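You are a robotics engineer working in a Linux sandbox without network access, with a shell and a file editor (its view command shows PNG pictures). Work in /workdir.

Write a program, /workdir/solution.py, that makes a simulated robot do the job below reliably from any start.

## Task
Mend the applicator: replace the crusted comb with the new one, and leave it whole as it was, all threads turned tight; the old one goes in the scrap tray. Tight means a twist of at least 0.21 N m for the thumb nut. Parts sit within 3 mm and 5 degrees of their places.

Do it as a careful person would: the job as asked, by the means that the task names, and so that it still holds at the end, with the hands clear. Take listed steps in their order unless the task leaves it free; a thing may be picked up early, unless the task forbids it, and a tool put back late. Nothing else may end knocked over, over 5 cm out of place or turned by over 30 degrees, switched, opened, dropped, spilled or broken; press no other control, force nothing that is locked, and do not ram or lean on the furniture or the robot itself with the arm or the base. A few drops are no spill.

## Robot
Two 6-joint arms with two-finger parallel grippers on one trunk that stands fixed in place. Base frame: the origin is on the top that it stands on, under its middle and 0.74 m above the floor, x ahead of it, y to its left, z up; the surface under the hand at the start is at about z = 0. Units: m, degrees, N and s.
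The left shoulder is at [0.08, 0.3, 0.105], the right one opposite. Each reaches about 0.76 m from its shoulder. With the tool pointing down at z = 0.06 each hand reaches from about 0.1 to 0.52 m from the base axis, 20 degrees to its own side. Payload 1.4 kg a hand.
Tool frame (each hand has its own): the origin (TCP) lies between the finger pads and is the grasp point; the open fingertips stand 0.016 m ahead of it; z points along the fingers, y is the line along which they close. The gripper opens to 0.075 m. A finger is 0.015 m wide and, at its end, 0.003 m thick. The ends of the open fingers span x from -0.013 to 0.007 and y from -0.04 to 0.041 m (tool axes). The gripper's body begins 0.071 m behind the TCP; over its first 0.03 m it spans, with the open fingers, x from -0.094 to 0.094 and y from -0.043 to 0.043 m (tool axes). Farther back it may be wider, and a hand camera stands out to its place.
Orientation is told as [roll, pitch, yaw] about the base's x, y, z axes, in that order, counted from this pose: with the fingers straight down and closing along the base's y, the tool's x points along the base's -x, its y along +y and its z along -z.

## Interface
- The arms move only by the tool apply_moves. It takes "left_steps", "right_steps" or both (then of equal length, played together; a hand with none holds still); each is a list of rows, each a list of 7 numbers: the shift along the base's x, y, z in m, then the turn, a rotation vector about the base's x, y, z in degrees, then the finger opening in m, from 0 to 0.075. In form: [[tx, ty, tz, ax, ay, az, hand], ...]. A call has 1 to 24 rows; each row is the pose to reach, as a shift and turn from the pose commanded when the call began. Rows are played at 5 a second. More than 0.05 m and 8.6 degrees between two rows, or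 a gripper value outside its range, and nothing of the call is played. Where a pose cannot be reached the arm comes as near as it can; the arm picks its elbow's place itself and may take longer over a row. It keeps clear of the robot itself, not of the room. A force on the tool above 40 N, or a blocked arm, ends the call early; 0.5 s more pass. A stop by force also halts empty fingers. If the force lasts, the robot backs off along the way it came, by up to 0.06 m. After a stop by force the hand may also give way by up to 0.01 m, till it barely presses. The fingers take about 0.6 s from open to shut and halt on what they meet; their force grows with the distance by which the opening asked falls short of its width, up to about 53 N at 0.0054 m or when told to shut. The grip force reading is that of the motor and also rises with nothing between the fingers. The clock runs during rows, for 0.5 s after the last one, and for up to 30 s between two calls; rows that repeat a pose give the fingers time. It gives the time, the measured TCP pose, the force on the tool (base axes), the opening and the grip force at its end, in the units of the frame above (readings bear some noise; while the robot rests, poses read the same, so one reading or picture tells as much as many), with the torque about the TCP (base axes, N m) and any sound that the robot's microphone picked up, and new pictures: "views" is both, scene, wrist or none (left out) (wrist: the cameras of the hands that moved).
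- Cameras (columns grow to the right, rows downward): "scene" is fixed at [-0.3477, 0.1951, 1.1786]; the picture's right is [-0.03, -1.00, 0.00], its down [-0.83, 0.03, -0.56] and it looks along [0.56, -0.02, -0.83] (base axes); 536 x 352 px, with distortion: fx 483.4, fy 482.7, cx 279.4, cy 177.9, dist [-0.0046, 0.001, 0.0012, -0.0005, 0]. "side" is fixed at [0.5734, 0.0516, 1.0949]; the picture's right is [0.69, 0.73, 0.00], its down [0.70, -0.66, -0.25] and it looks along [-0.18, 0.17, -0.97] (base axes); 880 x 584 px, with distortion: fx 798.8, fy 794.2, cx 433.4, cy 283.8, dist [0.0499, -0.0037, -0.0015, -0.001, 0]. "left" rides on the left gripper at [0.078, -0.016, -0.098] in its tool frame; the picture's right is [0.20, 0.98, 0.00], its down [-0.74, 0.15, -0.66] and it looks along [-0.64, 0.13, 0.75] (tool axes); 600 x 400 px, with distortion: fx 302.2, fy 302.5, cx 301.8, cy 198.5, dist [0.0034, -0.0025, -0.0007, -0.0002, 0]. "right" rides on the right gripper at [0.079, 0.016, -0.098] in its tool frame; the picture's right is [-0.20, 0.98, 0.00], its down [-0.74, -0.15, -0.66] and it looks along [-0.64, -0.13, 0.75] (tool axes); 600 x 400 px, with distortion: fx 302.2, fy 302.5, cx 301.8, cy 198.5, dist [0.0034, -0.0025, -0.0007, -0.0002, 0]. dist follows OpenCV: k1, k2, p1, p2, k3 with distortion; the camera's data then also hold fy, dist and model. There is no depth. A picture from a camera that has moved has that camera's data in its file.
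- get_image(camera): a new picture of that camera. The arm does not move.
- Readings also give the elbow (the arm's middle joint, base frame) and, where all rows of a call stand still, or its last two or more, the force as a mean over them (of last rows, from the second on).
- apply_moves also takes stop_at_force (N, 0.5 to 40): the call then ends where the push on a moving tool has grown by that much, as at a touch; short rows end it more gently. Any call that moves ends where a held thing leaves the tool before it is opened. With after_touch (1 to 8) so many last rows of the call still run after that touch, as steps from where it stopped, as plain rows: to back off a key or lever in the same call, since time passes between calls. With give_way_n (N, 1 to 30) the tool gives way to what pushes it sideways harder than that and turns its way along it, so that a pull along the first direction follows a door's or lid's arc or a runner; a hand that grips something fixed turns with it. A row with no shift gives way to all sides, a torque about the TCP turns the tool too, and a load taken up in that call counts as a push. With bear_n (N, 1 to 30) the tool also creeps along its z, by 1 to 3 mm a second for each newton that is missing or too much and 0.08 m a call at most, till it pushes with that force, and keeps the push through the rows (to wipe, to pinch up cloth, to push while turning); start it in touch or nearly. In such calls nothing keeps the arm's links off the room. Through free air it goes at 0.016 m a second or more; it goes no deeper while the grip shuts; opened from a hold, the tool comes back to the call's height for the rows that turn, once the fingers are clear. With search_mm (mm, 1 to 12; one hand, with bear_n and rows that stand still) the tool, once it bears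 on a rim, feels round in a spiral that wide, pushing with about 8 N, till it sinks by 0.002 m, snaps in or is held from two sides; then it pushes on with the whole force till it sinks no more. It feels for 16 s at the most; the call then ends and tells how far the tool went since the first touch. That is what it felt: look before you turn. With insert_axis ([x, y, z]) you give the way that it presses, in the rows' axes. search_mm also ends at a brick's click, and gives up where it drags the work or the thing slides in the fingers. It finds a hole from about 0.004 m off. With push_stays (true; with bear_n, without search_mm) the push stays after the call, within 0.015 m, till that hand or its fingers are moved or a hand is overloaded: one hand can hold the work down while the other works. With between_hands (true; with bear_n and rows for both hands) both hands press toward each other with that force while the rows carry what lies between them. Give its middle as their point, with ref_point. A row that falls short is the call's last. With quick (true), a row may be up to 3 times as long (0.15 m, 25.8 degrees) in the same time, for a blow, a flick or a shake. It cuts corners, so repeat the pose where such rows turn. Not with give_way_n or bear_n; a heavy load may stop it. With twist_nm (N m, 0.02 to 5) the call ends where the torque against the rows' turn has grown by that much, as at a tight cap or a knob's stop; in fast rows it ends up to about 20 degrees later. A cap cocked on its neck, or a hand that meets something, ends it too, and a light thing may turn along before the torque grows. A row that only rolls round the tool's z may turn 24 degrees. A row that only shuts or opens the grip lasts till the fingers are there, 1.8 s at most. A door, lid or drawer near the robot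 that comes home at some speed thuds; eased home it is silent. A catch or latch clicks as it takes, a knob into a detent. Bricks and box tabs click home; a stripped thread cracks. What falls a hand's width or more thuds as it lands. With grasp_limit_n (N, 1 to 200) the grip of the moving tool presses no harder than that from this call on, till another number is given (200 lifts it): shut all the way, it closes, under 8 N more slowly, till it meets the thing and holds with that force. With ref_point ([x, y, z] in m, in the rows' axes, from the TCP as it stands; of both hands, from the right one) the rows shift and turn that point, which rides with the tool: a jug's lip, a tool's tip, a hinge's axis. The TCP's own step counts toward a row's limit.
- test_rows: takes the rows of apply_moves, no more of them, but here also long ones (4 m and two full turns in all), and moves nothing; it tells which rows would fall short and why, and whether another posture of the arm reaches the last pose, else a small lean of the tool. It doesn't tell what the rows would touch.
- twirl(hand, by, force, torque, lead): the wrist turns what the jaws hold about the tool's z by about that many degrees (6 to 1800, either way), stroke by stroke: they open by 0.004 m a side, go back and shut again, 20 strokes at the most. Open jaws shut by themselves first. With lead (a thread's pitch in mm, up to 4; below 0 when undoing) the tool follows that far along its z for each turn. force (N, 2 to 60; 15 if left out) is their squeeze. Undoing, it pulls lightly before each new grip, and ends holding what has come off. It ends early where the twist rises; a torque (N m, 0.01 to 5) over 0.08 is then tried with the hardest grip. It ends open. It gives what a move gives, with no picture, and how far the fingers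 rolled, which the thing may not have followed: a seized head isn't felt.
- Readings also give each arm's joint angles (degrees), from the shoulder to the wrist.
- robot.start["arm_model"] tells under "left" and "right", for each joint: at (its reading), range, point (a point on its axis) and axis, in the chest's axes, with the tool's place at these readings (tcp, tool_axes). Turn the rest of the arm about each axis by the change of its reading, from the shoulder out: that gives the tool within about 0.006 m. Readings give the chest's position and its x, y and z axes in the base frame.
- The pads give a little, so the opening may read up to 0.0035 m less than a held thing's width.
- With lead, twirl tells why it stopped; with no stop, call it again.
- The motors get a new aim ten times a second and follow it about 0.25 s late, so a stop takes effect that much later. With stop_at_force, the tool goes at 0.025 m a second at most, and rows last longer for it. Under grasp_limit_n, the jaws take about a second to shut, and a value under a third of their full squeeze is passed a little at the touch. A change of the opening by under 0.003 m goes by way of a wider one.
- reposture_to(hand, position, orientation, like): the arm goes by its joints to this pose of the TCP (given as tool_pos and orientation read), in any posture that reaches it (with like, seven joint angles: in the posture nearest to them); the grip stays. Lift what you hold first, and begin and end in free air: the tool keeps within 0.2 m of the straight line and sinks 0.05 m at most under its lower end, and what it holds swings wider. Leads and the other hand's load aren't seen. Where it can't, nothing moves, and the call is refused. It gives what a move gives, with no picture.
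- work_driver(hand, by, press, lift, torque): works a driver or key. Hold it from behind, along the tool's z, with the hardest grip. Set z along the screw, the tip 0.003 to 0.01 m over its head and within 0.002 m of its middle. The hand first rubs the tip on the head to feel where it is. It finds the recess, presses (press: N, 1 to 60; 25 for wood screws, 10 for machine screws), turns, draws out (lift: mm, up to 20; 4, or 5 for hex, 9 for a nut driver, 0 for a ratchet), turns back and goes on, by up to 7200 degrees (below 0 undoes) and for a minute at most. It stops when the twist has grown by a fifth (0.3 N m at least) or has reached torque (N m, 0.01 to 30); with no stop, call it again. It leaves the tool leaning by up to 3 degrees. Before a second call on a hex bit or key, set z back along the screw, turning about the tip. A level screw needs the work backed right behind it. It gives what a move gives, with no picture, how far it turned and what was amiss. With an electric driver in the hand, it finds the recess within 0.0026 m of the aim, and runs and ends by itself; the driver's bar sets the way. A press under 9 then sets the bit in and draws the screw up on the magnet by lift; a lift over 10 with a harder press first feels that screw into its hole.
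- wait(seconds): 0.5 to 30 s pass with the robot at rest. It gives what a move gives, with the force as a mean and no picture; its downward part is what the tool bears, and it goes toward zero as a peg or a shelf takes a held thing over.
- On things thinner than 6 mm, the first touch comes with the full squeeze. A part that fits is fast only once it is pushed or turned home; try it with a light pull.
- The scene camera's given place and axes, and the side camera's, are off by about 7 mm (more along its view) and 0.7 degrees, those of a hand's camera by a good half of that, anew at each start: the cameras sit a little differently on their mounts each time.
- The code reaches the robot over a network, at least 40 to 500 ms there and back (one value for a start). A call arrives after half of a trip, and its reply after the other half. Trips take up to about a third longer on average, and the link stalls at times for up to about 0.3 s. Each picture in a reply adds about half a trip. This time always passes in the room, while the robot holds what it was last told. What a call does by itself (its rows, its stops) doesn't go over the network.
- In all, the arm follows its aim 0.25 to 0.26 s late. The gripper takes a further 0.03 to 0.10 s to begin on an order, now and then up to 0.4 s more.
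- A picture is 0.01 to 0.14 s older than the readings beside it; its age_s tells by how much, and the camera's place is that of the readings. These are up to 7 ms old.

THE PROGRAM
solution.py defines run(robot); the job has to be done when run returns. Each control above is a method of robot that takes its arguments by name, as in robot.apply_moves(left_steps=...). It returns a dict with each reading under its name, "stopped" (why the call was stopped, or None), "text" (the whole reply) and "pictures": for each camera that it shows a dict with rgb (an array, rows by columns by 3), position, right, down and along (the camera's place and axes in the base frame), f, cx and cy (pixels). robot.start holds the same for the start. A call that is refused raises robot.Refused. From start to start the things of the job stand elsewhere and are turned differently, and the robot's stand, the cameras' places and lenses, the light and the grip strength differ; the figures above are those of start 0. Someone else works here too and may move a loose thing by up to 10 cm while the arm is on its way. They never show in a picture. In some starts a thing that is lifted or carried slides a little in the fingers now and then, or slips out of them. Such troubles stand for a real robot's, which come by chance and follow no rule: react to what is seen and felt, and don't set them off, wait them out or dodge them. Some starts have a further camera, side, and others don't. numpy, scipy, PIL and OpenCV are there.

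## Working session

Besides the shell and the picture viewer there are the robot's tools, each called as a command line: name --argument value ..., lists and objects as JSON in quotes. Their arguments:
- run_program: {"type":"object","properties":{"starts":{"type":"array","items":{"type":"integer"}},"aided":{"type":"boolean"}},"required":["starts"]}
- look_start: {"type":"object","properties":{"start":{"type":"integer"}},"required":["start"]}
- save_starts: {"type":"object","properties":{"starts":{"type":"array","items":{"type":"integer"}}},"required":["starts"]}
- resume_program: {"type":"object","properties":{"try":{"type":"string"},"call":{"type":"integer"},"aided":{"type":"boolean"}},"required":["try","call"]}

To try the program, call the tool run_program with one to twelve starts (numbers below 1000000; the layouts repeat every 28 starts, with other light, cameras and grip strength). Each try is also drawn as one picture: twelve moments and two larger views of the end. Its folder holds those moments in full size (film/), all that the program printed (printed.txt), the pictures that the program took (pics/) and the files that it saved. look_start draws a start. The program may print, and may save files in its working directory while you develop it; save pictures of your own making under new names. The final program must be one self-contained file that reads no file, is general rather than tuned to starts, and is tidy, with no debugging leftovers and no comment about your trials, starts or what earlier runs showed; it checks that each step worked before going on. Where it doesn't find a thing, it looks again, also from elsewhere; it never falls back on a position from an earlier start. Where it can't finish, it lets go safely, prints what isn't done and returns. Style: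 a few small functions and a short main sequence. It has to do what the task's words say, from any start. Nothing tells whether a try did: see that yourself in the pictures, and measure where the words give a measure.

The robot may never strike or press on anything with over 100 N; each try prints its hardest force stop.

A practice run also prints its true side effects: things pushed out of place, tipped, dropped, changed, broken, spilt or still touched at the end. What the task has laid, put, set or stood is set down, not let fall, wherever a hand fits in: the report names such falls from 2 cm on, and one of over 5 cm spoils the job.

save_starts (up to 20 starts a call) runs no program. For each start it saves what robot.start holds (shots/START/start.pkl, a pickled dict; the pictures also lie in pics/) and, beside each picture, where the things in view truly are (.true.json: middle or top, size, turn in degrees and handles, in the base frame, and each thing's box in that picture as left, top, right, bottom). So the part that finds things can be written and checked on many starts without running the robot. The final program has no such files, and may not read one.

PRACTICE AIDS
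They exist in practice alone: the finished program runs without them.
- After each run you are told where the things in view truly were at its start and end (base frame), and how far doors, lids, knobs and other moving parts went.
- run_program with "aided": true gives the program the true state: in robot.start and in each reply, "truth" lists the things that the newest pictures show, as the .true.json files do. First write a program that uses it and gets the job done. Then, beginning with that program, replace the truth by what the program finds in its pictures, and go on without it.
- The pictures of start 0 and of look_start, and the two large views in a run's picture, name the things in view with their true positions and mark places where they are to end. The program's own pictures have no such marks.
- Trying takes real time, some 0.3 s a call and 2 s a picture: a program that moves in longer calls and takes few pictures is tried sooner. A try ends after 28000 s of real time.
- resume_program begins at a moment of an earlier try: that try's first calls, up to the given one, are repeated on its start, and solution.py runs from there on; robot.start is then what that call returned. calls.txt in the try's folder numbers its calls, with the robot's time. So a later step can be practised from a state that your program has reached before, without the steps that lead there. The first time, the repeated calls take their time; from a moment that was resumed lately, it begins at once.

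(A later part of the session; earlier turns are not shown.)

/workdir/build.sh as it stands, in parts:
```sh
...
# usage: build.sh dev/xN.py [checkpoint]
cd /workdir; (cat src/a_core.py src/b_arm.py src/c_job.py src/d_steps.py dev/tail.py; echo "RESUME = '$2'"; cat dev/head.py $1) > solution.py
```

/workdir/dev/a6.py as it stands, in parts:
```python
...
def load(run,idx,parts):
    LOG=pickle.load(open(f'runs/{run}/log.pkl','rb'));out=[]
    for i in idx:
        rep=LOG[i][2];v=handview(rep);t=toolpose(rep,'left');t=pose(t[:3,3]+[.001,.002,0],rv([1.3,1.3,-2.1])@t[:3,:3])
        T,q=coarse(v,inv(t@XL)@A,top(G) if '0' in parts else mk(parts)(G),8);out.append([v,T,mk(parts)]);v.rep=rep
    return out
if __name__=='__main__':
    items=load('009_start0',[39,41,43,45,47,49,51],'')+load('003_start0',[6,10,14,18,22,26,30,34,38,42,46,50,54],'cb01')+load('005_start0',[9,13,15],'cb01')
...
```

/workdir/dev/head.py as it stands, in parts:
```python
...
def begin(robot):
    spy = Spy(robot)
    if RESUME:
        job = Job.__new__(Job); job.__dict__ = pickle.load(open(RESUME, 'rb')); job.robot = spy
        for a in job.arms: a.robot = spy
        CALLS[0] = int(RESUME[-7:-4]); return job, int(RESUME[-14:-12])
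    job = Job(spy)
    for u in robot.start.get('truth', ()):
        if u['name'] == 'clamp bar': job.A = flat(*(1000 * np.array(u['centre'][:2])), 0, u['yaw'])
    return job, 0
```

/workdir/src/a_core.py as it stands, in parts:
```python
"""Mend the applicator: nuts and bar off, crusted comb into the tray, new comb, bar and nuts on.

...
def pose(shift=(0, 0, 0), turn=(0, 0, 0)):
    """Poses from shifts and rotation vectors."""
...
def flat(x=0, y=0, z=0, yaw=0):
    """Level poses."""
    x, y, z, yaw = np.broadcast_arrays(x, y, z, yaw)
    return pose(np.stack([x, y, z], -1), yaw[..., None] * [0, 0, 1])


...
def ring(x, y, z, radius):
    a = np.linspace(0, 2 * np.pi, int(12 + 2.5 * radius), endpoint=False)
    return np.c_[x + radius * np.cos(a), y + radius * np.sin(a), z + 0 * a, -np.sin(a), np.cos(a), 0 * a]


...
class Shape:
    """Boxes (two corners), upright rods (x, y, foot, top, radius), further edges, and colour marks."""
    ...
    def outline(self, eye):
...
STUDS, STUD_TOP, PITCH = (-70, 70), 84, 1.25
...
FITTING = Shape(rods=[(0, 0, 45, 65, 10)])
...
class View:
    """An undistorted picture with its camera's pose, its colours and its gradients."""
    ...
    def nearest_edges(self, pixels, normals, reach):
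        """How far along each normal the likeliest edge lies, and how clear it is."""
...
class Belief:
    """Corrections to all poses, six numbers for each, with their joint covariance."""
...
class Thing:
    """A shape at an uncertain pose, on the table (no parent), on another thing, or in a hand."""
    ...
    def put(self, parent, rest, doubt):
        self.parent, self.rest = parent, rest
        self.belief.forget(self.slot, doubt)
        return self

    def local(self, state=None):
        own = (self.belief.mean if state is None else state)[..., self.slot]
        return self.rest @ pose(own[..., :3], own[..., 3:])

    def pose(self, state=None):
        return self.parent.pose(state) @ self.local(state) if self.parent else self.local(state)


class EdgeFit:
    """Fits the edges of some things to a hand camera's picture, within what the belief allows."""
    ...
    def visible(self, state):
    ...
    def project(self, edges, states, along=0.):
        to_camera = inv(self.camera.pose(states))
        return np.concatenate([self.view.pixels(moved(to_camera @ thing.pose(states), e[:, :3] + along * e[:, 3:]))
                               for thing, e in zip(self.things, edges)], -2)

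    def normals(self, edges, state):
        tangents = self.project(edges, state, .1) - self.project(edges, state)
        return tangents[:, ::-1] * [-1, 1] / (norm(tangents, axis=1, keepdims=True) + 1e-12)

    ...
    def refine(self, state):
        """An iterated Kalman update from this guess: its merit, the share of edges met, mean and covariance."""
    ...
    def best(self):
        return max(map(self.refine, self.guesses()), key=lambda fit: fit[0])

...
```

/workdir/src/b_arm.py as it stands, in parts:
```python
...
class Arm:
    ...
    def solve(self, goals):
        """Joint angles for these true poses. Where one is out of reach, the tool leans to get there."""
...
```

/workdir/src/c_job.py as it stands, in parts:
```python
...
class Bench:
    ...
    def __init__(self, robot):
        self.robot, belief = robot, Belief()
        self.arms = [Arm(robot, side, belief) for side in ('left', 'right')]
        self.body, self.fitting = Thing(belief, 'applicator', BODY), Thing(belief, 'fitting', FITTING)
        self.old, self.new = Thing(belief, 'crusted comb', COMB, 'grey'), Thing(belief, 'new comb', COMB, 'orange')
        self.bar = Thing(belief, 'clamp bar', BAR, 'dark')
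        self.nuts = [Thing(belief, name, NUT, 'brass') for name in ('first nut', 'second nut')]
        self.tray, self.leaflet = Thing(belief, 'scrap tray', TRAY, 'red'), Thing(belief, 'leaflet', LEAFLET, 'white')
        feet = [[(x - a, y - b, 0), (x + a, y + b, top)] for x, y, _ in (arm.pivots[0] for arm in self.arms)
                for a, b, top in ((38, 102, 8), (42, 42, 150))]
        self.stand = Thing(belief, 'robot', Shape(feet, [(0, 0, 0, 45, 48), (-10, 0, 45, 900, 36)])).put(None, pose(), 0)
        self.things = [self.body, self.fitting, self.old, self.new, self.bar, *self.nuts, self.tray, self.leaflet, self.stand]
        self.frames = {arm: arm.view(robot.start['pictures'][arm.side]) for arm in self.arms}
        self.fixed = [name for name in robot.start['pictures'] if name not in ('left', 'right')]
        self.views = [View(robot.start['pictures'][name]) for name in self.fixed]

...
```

View /workdir/tmp/m.png

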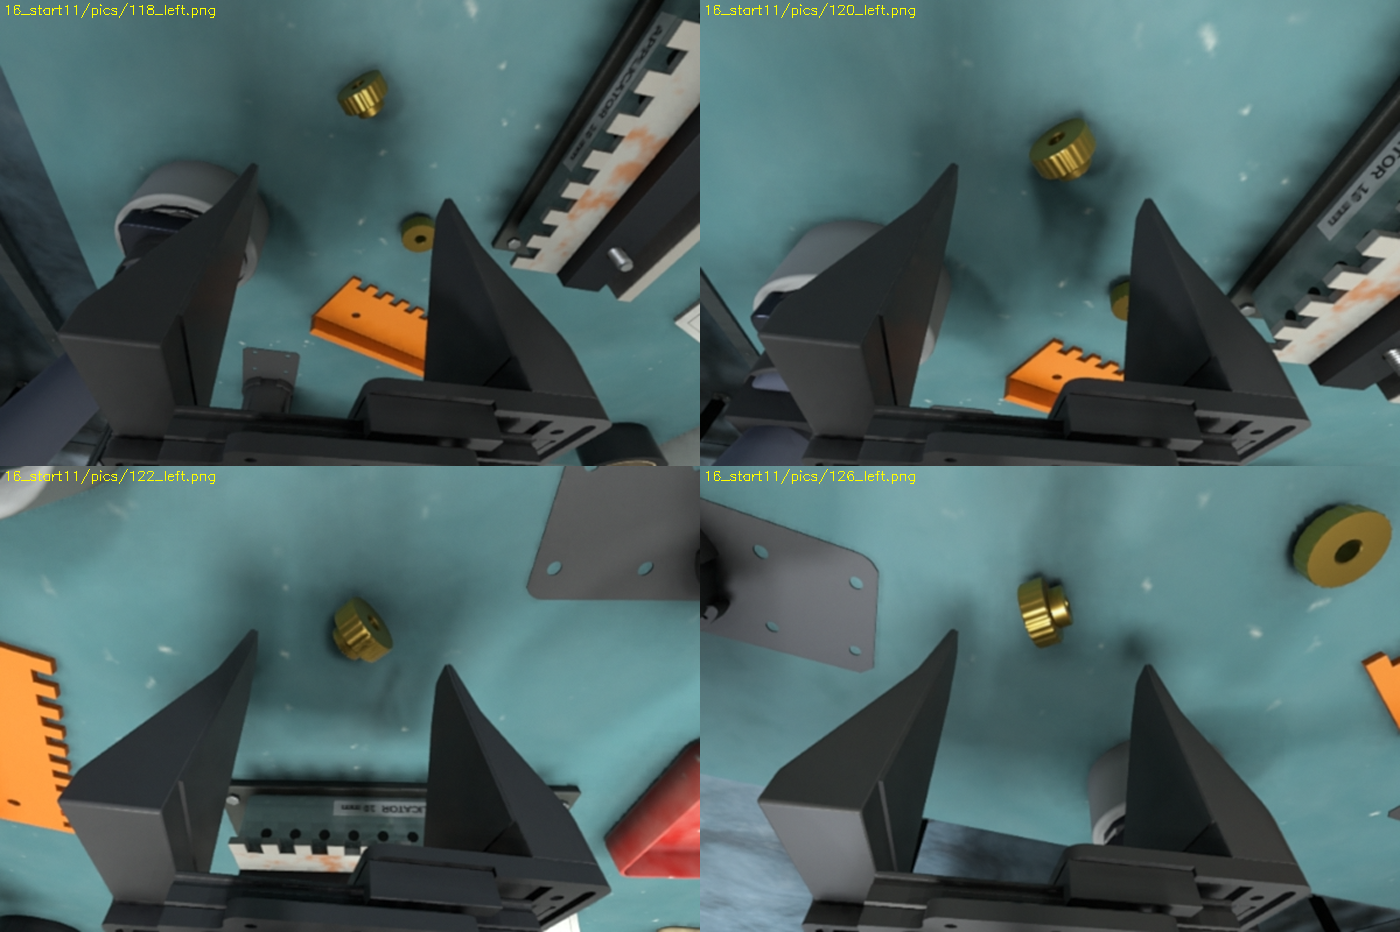

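```bash
cd /workdir && ls runs/015_start*/data*.pkl | wc -l; python - <<'E'
import pickle,cv2,numpy as np
ims=[]
for f,c in (('015_start1/data207',(300,200)),('015_start1/data215',(300,200)),('015_start1/data252',(300,200)),('015_start12/data016',(300,200))):
    import glob
    g=sorted(glob.glob('runs/'+f[:-3]+'*.pkl'),key=lambda s:abs(int(s[-7:-4])-int(f[-3:])))[0]
    d=pickle.load(open(g,'rb'));im=cv2.imdecode(d['picture']['rgb'],1)[...,::-1]
    ims.append(cv2.resize(im[30:270,140:460],None,fx=2.4,fy=2.4,interpolation=cv2.INTER_CUBIC))
cv2.imwrite('tmp/m.png',np.vstack([np.hstack(ims[:2]),np.hstack(ims[2:])]))
E
```

```text
180
```

View /workdir/tmp/m.png

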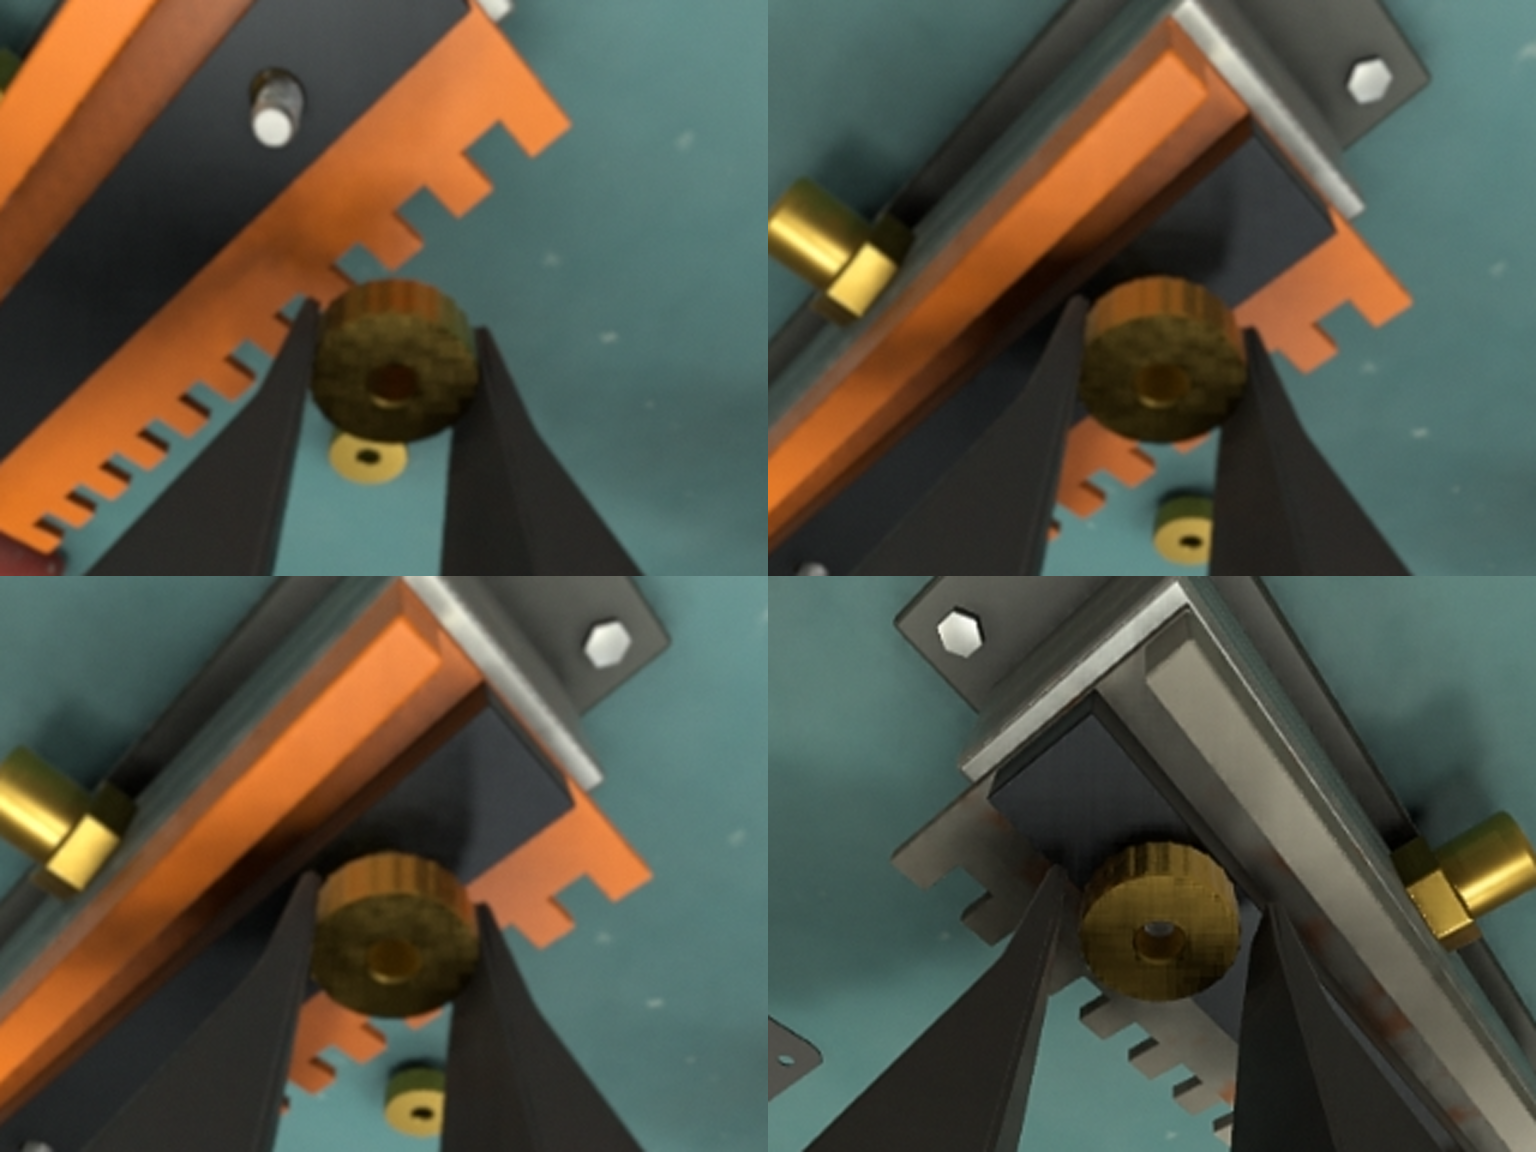

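```bash
cd /workdir && cat > dev/c0.py <<'E'
import pickle,glob,sys
exec(open('src/a_core.py').read())
np.set_printoptions(suppress=True,linewidth=200,precision=2)
P=dict(fx=135,fy0=-30,fy1=44,fz=8,bx=110,by0=-22,by1=36,bz=55,sr=3.8,st=83.3,tr=3.1,tz=84,hx=123,hy0=-17.5,hy1=31.5,hz=11.5,hr=4.7,
 cx=105,cy0=-35,cy1=34,cz=5,rx=101.5,ry0=24,ry1=34,rz=22,ty=-46,tw=5,ch=5,ax=105,ay=13,az=12,ah=5,nr=14.7,nf=7,nt=18,nh=4.4)
def shapes(p):
    globals().update(p)
    body=Shape(boxes=[((-fx,fy0,0),(fx,fy1,fz)),((-bx,by0,fz),(bx,by1,bz))],rods=[(x,0,55,st,sr) for x in STUDS],
      edges=[ring(x,y,hz,hr) for x in (-hx,hx) for y in (hy0,hy1)]+[ring(x,0,tz,tr) for x in STUDS])
    comb=Shape(boxes=[((-cx,cy0,0),(cx,cy1,cz)),((-rx,ry0,0),(rx,ry1,rz)),*(((max(x-tw,-cx) if x>-100 else -cx,ty,0),(x+tw if x<100 else cx,cy0+1,cz)) for x in range(-100,101,20))],edges=[ring(x,0,cz,ch) for x in STUDS])
    bar=Shape(boxes=[((-ax,-ay,0),(ax,ay,az))],edges=[ring(x,0,az,ah) for x in STUDS])
    nut=Shape(rods=[(0,0,nf,nt,nr)],edges=[ring(0,0,nt,nh)])
    return {'applicator':body,'crusted comb':comb,'new comb':comb,'clamp bar':bar,'first nut':nut,'second nut':nut,'fitting':FITTING}
def load(f):
    d=pickle.load(open(f,'rb'));p=dict(d['picture']);p['rgb']=cv2.imdecode(p['rgb'],1);v=View(p);v.rgb=p['rgb']
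    v.open=np.unpackbits(d['open']).reshape(400,600);v.pose=d['camera'];d['view']=v;d['f']=f;return d
def setup(d,S):
    B=Belief();cam=Thing(B,'cam').put(None,d['camera'],[4,4,4,1.5,1.5,1.5]);T={}
    body=T['applicator']=Thing(B,'applicator',S['applicator']).put(None,d['things']['applicator'][0],0)
    for n,(X,par) in d['things'].items():
        if par=='applicator':
            L=inv(body.pose())@X
            if 'nut' in n: 
                early=d['early'];T[n]=Thing(B,n,S[n]).put(body,flat(70*np.sign(L[0,3]),0,72 if early else L[2,3]),[.1,.1,.05 if early else 2,.1,.1,0])
            elif n=='fitting': T[n]=Thing(B,n,S[n]).put(body,L,[1,1,1,0,0,0])
            else: T[n]=Thing(B,n,S[n]).put(body,flat(z=55 if 'comb' in n else 60),[1,1,.02,.02,.02,.5])
        if par=='arm': T[n]=Thing(B,n,S[n]).put(cam,inv(d['camera'])@X,[3,3,3,2,2,1])
    return B,cam,T
def dataset(pat):
    D=[]
    for f in sorted(glob.glob(pat)):
        d=pickle.load(open(f,'rb'))
        if d['thing'] and (d['thing']=='applicator' or d['things'][d['thing']][1]=='applicator'):
            d=load(f);d['view'].colours=None;d['early']=d['things']['crusted comb'][1]=='applicator';D.append(d)
    return D
if __name__=='__main__':
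  D=dataset(sys.argv[1]);print(len(D))
  names=list(P);P0=dict(P)
  for it in range(3):
    S=shapes(P);SS=[shapes({**P,k:P[k]+1e-5}) for k in names]
    H=np.eye(len(P))/1.5**2;g=H@np.array([P0[k]-P[k] for k in names]);shares=[]
    for d in D:
        B,cam,T=setup(d,S);fit=EdgeFit(d['view'],cam,list(T.values()),list(T.values()))
        m,share,state,_=max([fit.refine(B.mean)]+([fit.refine(d['state'])] if it else [fit.best()]),key=lambda r:r[0]);d['state']=state;shares.append(share)
        edges=fit.visible(state);N=fit.normals(edges,state)
        px=fit.project(edges,state+1e-3*np.eye(len(state)+1,len(state),-1));J=((px[1:]-px[0])*N).sum(-1).T/1e-3
        off,cl=d['view'].nearest_edges(px[0],N,2.5);w=cl/(1+(off/.8)**2)/4
        K=np.zeros((len(off),len(P)));eyes=[(inv(t.pose(state))@cam.pose(state))[:3,3] for t in T.values()]
        full=[t.shape.outline(e) for t,e in zip(T.values(),eyes)]
        idx=[abs(e[:,None]-f[None]).sum(-1).argmin(1) if len(e) else np.zeros(0,int) for e,f in zip(edges,full)]
        for k,S2 in enumerate(SS):
            E=[]
            for t,e,f,i in zip(T.values(),eyes,full,idx):
                o=S2[t.name].outline(e)
                if len(o)!=len(f): 
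                    j=abs(f[i][:,None]-o[None]).sum(-1).argmin(1) if len(i) else i;o2=o[j];bad=abs(o2-f[i]).sum(1)>1e-3;o2[bad]=f[i][bad];E.append(o2)
                else:E.append(o[i])
            K[:,k]=((fit.project(E,state)-px[0])*N).sum(-1)/1e-5
        K[abs(K)>20]=0
        A=fit.prior+J.T*w@J;C=J.T*w@K;Ai=inv(A)
        H+=K.T*w@K-C.T@Ai@C;g+=K.T@(w*off)-C.T@Ai@(J.T@(w*off)-fit.prior@state)
    step=np.linalg.solve(H,g);sd=np.sqrt(np.diag(inv(H)))
    for k,s in zip(names,step):P[k]+=s
    print(np.mean(shares),' '.join('%s=%.2f'%(k,P[k])+('(%.1f)'%s if s>.15 else '') for k,s in zip(names,sd)),flush=True)
E
time python dev/c0.py 'runs/015_start*/data*.pkl'
```

```text
113
0.6261803506092101 fx=134.92 fy0=-30.14 fy1=44.21 fz=7.39(0.2) bx=109.68 by0=-21.99 by1=35.83 bz=54.46(0.2) sr=3.77 st=82.83 tr=3.05 tz=83.65 hx=122.86 hy0=-17.48 hy1=31.59 hz=11.29(0.3) hr=4.76 cx=104.96 cy0=-34.86 cy1=33.76 cz=4.51 rx=101.81(0.3) ry0=23.97 ry1=33.72 rz=21.60 ty=-45.96 tw=4.91 ch=4.96 ax=104.75 ay=12.88 az=11.48 ah=4.99 nr=14.59 nf=6.55(0.2) nt=17.47 nh=4.41
0.6624180221570639 fx=134.89 fy0=-30.17 fy1=44.39 fz=7.09(0.2) bx=109.48 by0=-22.05 by1=35.72 bz=54.27(0.2) sr=3.76 st=82.73 tr=3.03 tz=83.63 hx=122.81 hy0=-17.44 hy1=31.67 hz=11.22(0.2) hr=4.78 cx=104.97 cy0=-34.81 cy1=33.69 cz=4.35 rx=102.23(0.3) ry0=23.96 ry1=33.65 rz=21.51 ty=-45.95 tw=4.89 ch=4.97 ax=104.65 ay=12.84 az=11.36 ah=4.99 nr=14.56 nf=6.42(0.2) nt=17.32 nh=4.42
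0.6696650522827378 fx=134.89 fy0=-30.19 fy1=44.52 fz=6.78(0.2) bx=109.33 by0=-22.14 by1=35.66 bz=54.37(0.2) sr=3.75 st=82.72 tr=3.02 tz=83.65 hx=122.78 hy0=-17.40 hy1=31.68 hz=11.15(0.2) hr=4.79 cx=104.96 cy0=-34.78 cy1=33.68 cz=4.30 rx=102.70(0.3) ry0=23.96 ry1=33.63 rz=21.49 ty=-45.94 tw=4.89 ch=4.96 ax=104.60 ay=12.82 az=11.33 ah=4.99 nr=14.55 nf=6.40(0.2) nt=17.29 nh=4.42
real	1m42.398s
user	2m55.041s
sys	0m2.780s
```

```bash
cd /workdir && cat > dev/c1.py <<'E'
__name__='x';exec(open('dev/c0.py').read())
P.update(fx=134.9,fy0=-30.1,fy1=44.3,fz=7.6,bx=109.6,by0=-22,by1=35.7,bz=54.8,sr=3.75,st=83.2,tr=3.05,tz=84,hx=122.9,hy0=-17.5,hy1=31.6,hz=11.7,hr=4.8,cx=105,cy0=-34.8,cy1=33.7,cz=4.8,rx=102.8,ry0=24,ry1=33.7,rz=22,ty=-46,tw=4.9,ch=5,ax=104.7,ay=12.85,az=11.85,ah=5,nr=14.55,nf=6.9,nt=17.8,nh=4.4)
S=shapes(P);ims=[]
for d in dataset(sys.argv[1]):
    if not d['held']:continue
    B,cam,T=setup(d,S);fit=EdgeFit(d['view'],cam,list(T.values()),list(T.values()))
    m,share,state,cov=fit.best();h=T[d['held']]
    L=inv(T['applicator'].pose(state))@h.pose(state);old=inv(d['things']['applicator'][0])@d['things'][d['held']][0]
    u=min([u for u in d['truth'] if u['name'][-3:]==d['held'][-3:]],key=lambda u:norm(np.array(u['centre'])*1000-h.pose()[:3,3]))
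    print(d['f'][-14:-4],d['held'][-3:],'%.2f'%share,L[:3,3].round(1),'old',old[:3,3].round(1),'z',round(1000*u['centre'][2]-500*u['size'][2]),'inhand',(inv(d['tool'])@d['camera']@h.local(state))[:3,3].round(1),[state[T[n].slot][:2].round(1).tolist() for n in ('new comb','clamp bar') if n in T and n!=d['held']])
    if d['f'][-7:-4] in sys.argv[2:]:
        im=cv2.resize(d['view'].rgb[...,::-1],None,fx=4,fy=4,interpolation=cv2.INTER_CUBIC)
        for p in fit.project(fit.visible(state),state):cv2.circle(im,tuple(np.round(((p+.5)*4-.5)*16).astype(int).tolist()),18,(255,255,0),-1,cv2.LINE_AA,4)
        ims.append(im[120:1080,760:1700])
if ims:cv2.imwrite('tmp/m.png',np.hstack(ims))
E
python dev/c1.py 'runs/015_start1/data*.pkl' 215 250; python dev/c1.py 'runs/014_start18/data*.pkl'
```

```text
t1/data140 omb 0.62 [-11.6 -51.  100.9] old [-12.7 -51.2  98. ] z 98 inhand [-19.7  28.5  23.5] []
t1/data147 omb 0.59 [ 0.   0.6 85.8] old [ 0.6 -0.8 87.4] z 87 inhand [-19.7  28.6  23.8] []
t1/data154 omb 0.58 [-0.1 -0.5 74.6] old [-0.2  0.4 74.9] z 74 inhand [-19.7  28.7  23.6] []
t1/data156 omb 0.63 [-0.5 -1.2 55. ] old [-0.2 -0.9 55.2] z 55 inhand [-19.7  28.8  23.5] []
t1/data175 bar 0.80 [-10.3 -30.   95.6] old [-10.1 -30.8  95.6] z 96 inhand [-19.8   0.3  22. ] [[-0.0, -0.3]]
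t1/data181 bar 0.69 [-0.6 -0.7 86. ] old [-1.  -0.8 85.9] z 87 inhand [-19.8   0.4  22.4] [[0.1, -0.2]]
t1/data184 bar 0.69 [ 0.1  0.7 76. ] old [-0.6  0.5 75.3] z 77 inhand [-19.6   0.4  22.3] [[0.1, -0.4]]
t1/data186 bar 0.65 [-0.3  0.8 59.9] old [-0.6  0.6 59.4] z 60 inhand [-19.7   0.2  21.7] [[-0.3, -0.6]]
t1/data206 nut 0.64 [ 60.8 -40.4  91.4] old [ 60.8 -40.7  92.8] z 94 inhand [-2.   0.7 22.5] [[-0.1, 0.2], [0.3, 0.7]]
t1/data212 nut 0.56 [71.2  0.4 85.3] old [70.7 -0.3 86.2] z 88 inhand [-1.   0.4 21.5] [[0.0, 0.2], [0.4, 0.6]]
t1/data215 nut 0.57 [71.3  1.  82.1] old [70.8  0.3 82.6] z 84 inhand [-0.4  0.3 21. ] [[0.1, 0.3], [0.4, 0.6]]
t1/data221 nut 0.57 [71.1  1.7 87.3] old [70.8  1.  87.6] z 89 inhand [-0.4  0.2 20.9] [[0.1, 0.2], [0.4, 0.6]]
t1/data227 nut 0.58 [70.4 -0.  81. ] old [70.2 -0.6 81.1] z 83 inhand [-0.   0.1 20.7] [[0.1, 0.2], [0.5, 0.6]]
t1/data230 nut 0.58 [72.6  0.2 88.8] old [72.4 -0.4 89.2] z 91 inhand [-0.1  0.2 20.7] [[-0.0, 0.3], [0.2, 0.7]]
t1/data235 nut 0.57 [72.2  1.4 82.5] old [72.   0.8 82.4] z 84 inhand [ 0.3  0.1 20.5] [[0.0, 0.2], [0.4, 0.5]]
t1/data239 nut 0.58 [70.5  2.9 87.1] old [70.2  2.7 87.2] z 89 inhand [-0.1  0.1 20.6] [[0.2, 0.1], [0.3, 0.4]]
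t1/data243 nut 0.57 [69.3  2.2 83. ] old [69.   1.7 82.8] z 84 inhand [ 0.3 -0.1 20.3] [[0.1, 0.1], [0.5, 0.4]]
t1/data247 nut 0.59 [69.8 -2.  86.6] old [69.7 -2.5 87. ] z 88 inhand [-0.2  0.1 20.8] [[0.2, 0.4], [0.2, 0.7]]
t1/data250 nut 0.59 [69.8 -0.6 78. ] old [69.6 -1.1 77.9] z 79 inhand [ 0.3 -0.  20.6] [[0.1, 0.2], [0.4, 0.5]]
t1/data252 nut 0.59 [70.  -0.6 78. ] old [69.8 -1.1 77.9] z 79 inhand [ 0.4 -0.  20.6] [[0.1, 0.2], [0.5, 0.5]]
t1/data318 nut 0.72 [-79.3 -44.7  93.2] old [-79.3 -45.1  93.4] z 96 inhand [-1.2  0.4 24.1] [[-0.0, -0.1], [-0.1, 0.6]]
t1/data323 nut 0.70 [-69.    0.7  88.4] old [-69.5  -0.6  87.4] z 89 inhand [-0.2  0.2 23.2] [[0.6, 0.6], [-0.1, 1.2]]
t1/data330 nut 0.72 [-67.6   1.8  84.1] old [-68.1   0.2  82.9] z 84 inhand [ 0.3  0.1 22.7] [[0.4, 0.6], [-0.1, 1.2]]
t1/data334 nut 0.71 [-68.8   0.7  89.3] old [-69.4  -0.4  88.7] z 89 inhand [ 0.   0.3 22.9] [[0.6, 0.6], [-0.2, 1.2]]
t1/data338 nut 0.71 [-70.1   0.6  79.5] old [-70.7  -0.8  79. ] z 79 inhand [ 0.4  0.2 22.7] [[0.4, 0.7], [-0.1, 1.2]]
t1/data340 nut 0.71 [-70.1   0.7  79.5] old [-70.1  -0.5  79.1] z 79 inhand [ 0.5  0.2 22.7] [[0.4, 0.7], [-0.1, 1.2]]
18/data196 nut 0.62 [ 60.3 -37.2  92.6] old [ 60.5 -39.4  93.4] z 96 inhand [-1.8  0.7 26.5] [[-0.7, 0.8], [0.8, 0.3]]
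18/data202 nut 0.58 [68.5  3.  82.1] old [68.6  0.6 82.4] z 84 inhand [-1.   0.3 25.8] [[-0.0, 1.4], [0.8, 0.7]]
18/data204 nut 0.61 [66.8  2.  81.5] old [66.  -0.1 82.1] z 84 inhand [-0.4  0.  24.9] [[-0.3, 1.3], [0.8, 0.7]]
18/data214 nut 0.58 [71.5  2.9 83.2] old [71.6  0.5 83.1] z 84 inhand [-0.1  0.1 24.8] [[-0.2, 1.4], [0.7, 0.7]]
18/data216 nut 0.60 [79.9  5.6 75.1] old [80.3  4.1 76.7] z 77 inhand [-0.1 -0.  24.5] [[-0.8, 1.3], [0.8, 0.6]]
18/data224 nut 0.60 [65.2 -0.6 81.6] old [65.6 -2.3 83.6] z 84 inhand [-0.4  0.2 25. ] [[-0.3, 1.4], [0.8, 0.8]]
18/data226 nut 0.63 [69.3  0.2 77.6] old [69.2 -1.2 78.8] z 79 inhand [-0.1 -0.1 24.6] [[-0.4, 0.9], [0.9, 0.3]]
18/data236 nut 0.63 [69.4 -1.1 79.6] old [69.3 -2.9 80.8] z 82 inhand [ 0.   0.2 25.2] [[-0.5, 1.4], [1.0, 0.7]]
18/data238 nut 0.63 [69.8 -0.1 77.9] old [69.7 -1.9 78.9] z 80 inhand [ 0.1  0.1 25. ] [[-0.4, 1.4], [0.9, 0.8]]
18/data248 nut 0.61 [69.1 -0.6 77.7] old [69.1 -2.3 78.9] z 80 inhand [ 0.1  0.1 25.2] [[-0.3, 1.4], [0.8, 0.7]]
18/data250 nut 0.61 [68.9 -0.9 77.5] old [69.1 -2.8 78.2] z 80 inhand [-0.1  0.1 25.4] [[-0.5, 1.3], [0.8, 0.7]]
18/data260 nut 0.61 [69.3 -2.2 80.4] old [69.7 -3.8 82. ] z 83 inhand [-0.4  0.2 25.8] [[-0.4, 1.3], [0.9, 0.7]]
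18/data262 nut 0.63 [69.5 -0.3 77.3] old [69.2 -2.1 78.4] z 79 inhand [-0.1 -0.  23.9] [[-0.4, 1.3], [0.8, 0.7]]
18/data271 nut 0.62 [68.9 -1.1 80.4] old [68.8 -3.  81.3] z 83 inhand [-0.2  0.1 24.3] [[-0.5, 1.4], [1.0, 0.8]]
18/data273 nut 0.62 [69.5 -0.4 77. ] old [68.8 -2.3 77.1] z 79 inhand [-0.2  0.2 22.5] [[-0.4, 1.3], [0.9, 0.7]]
```

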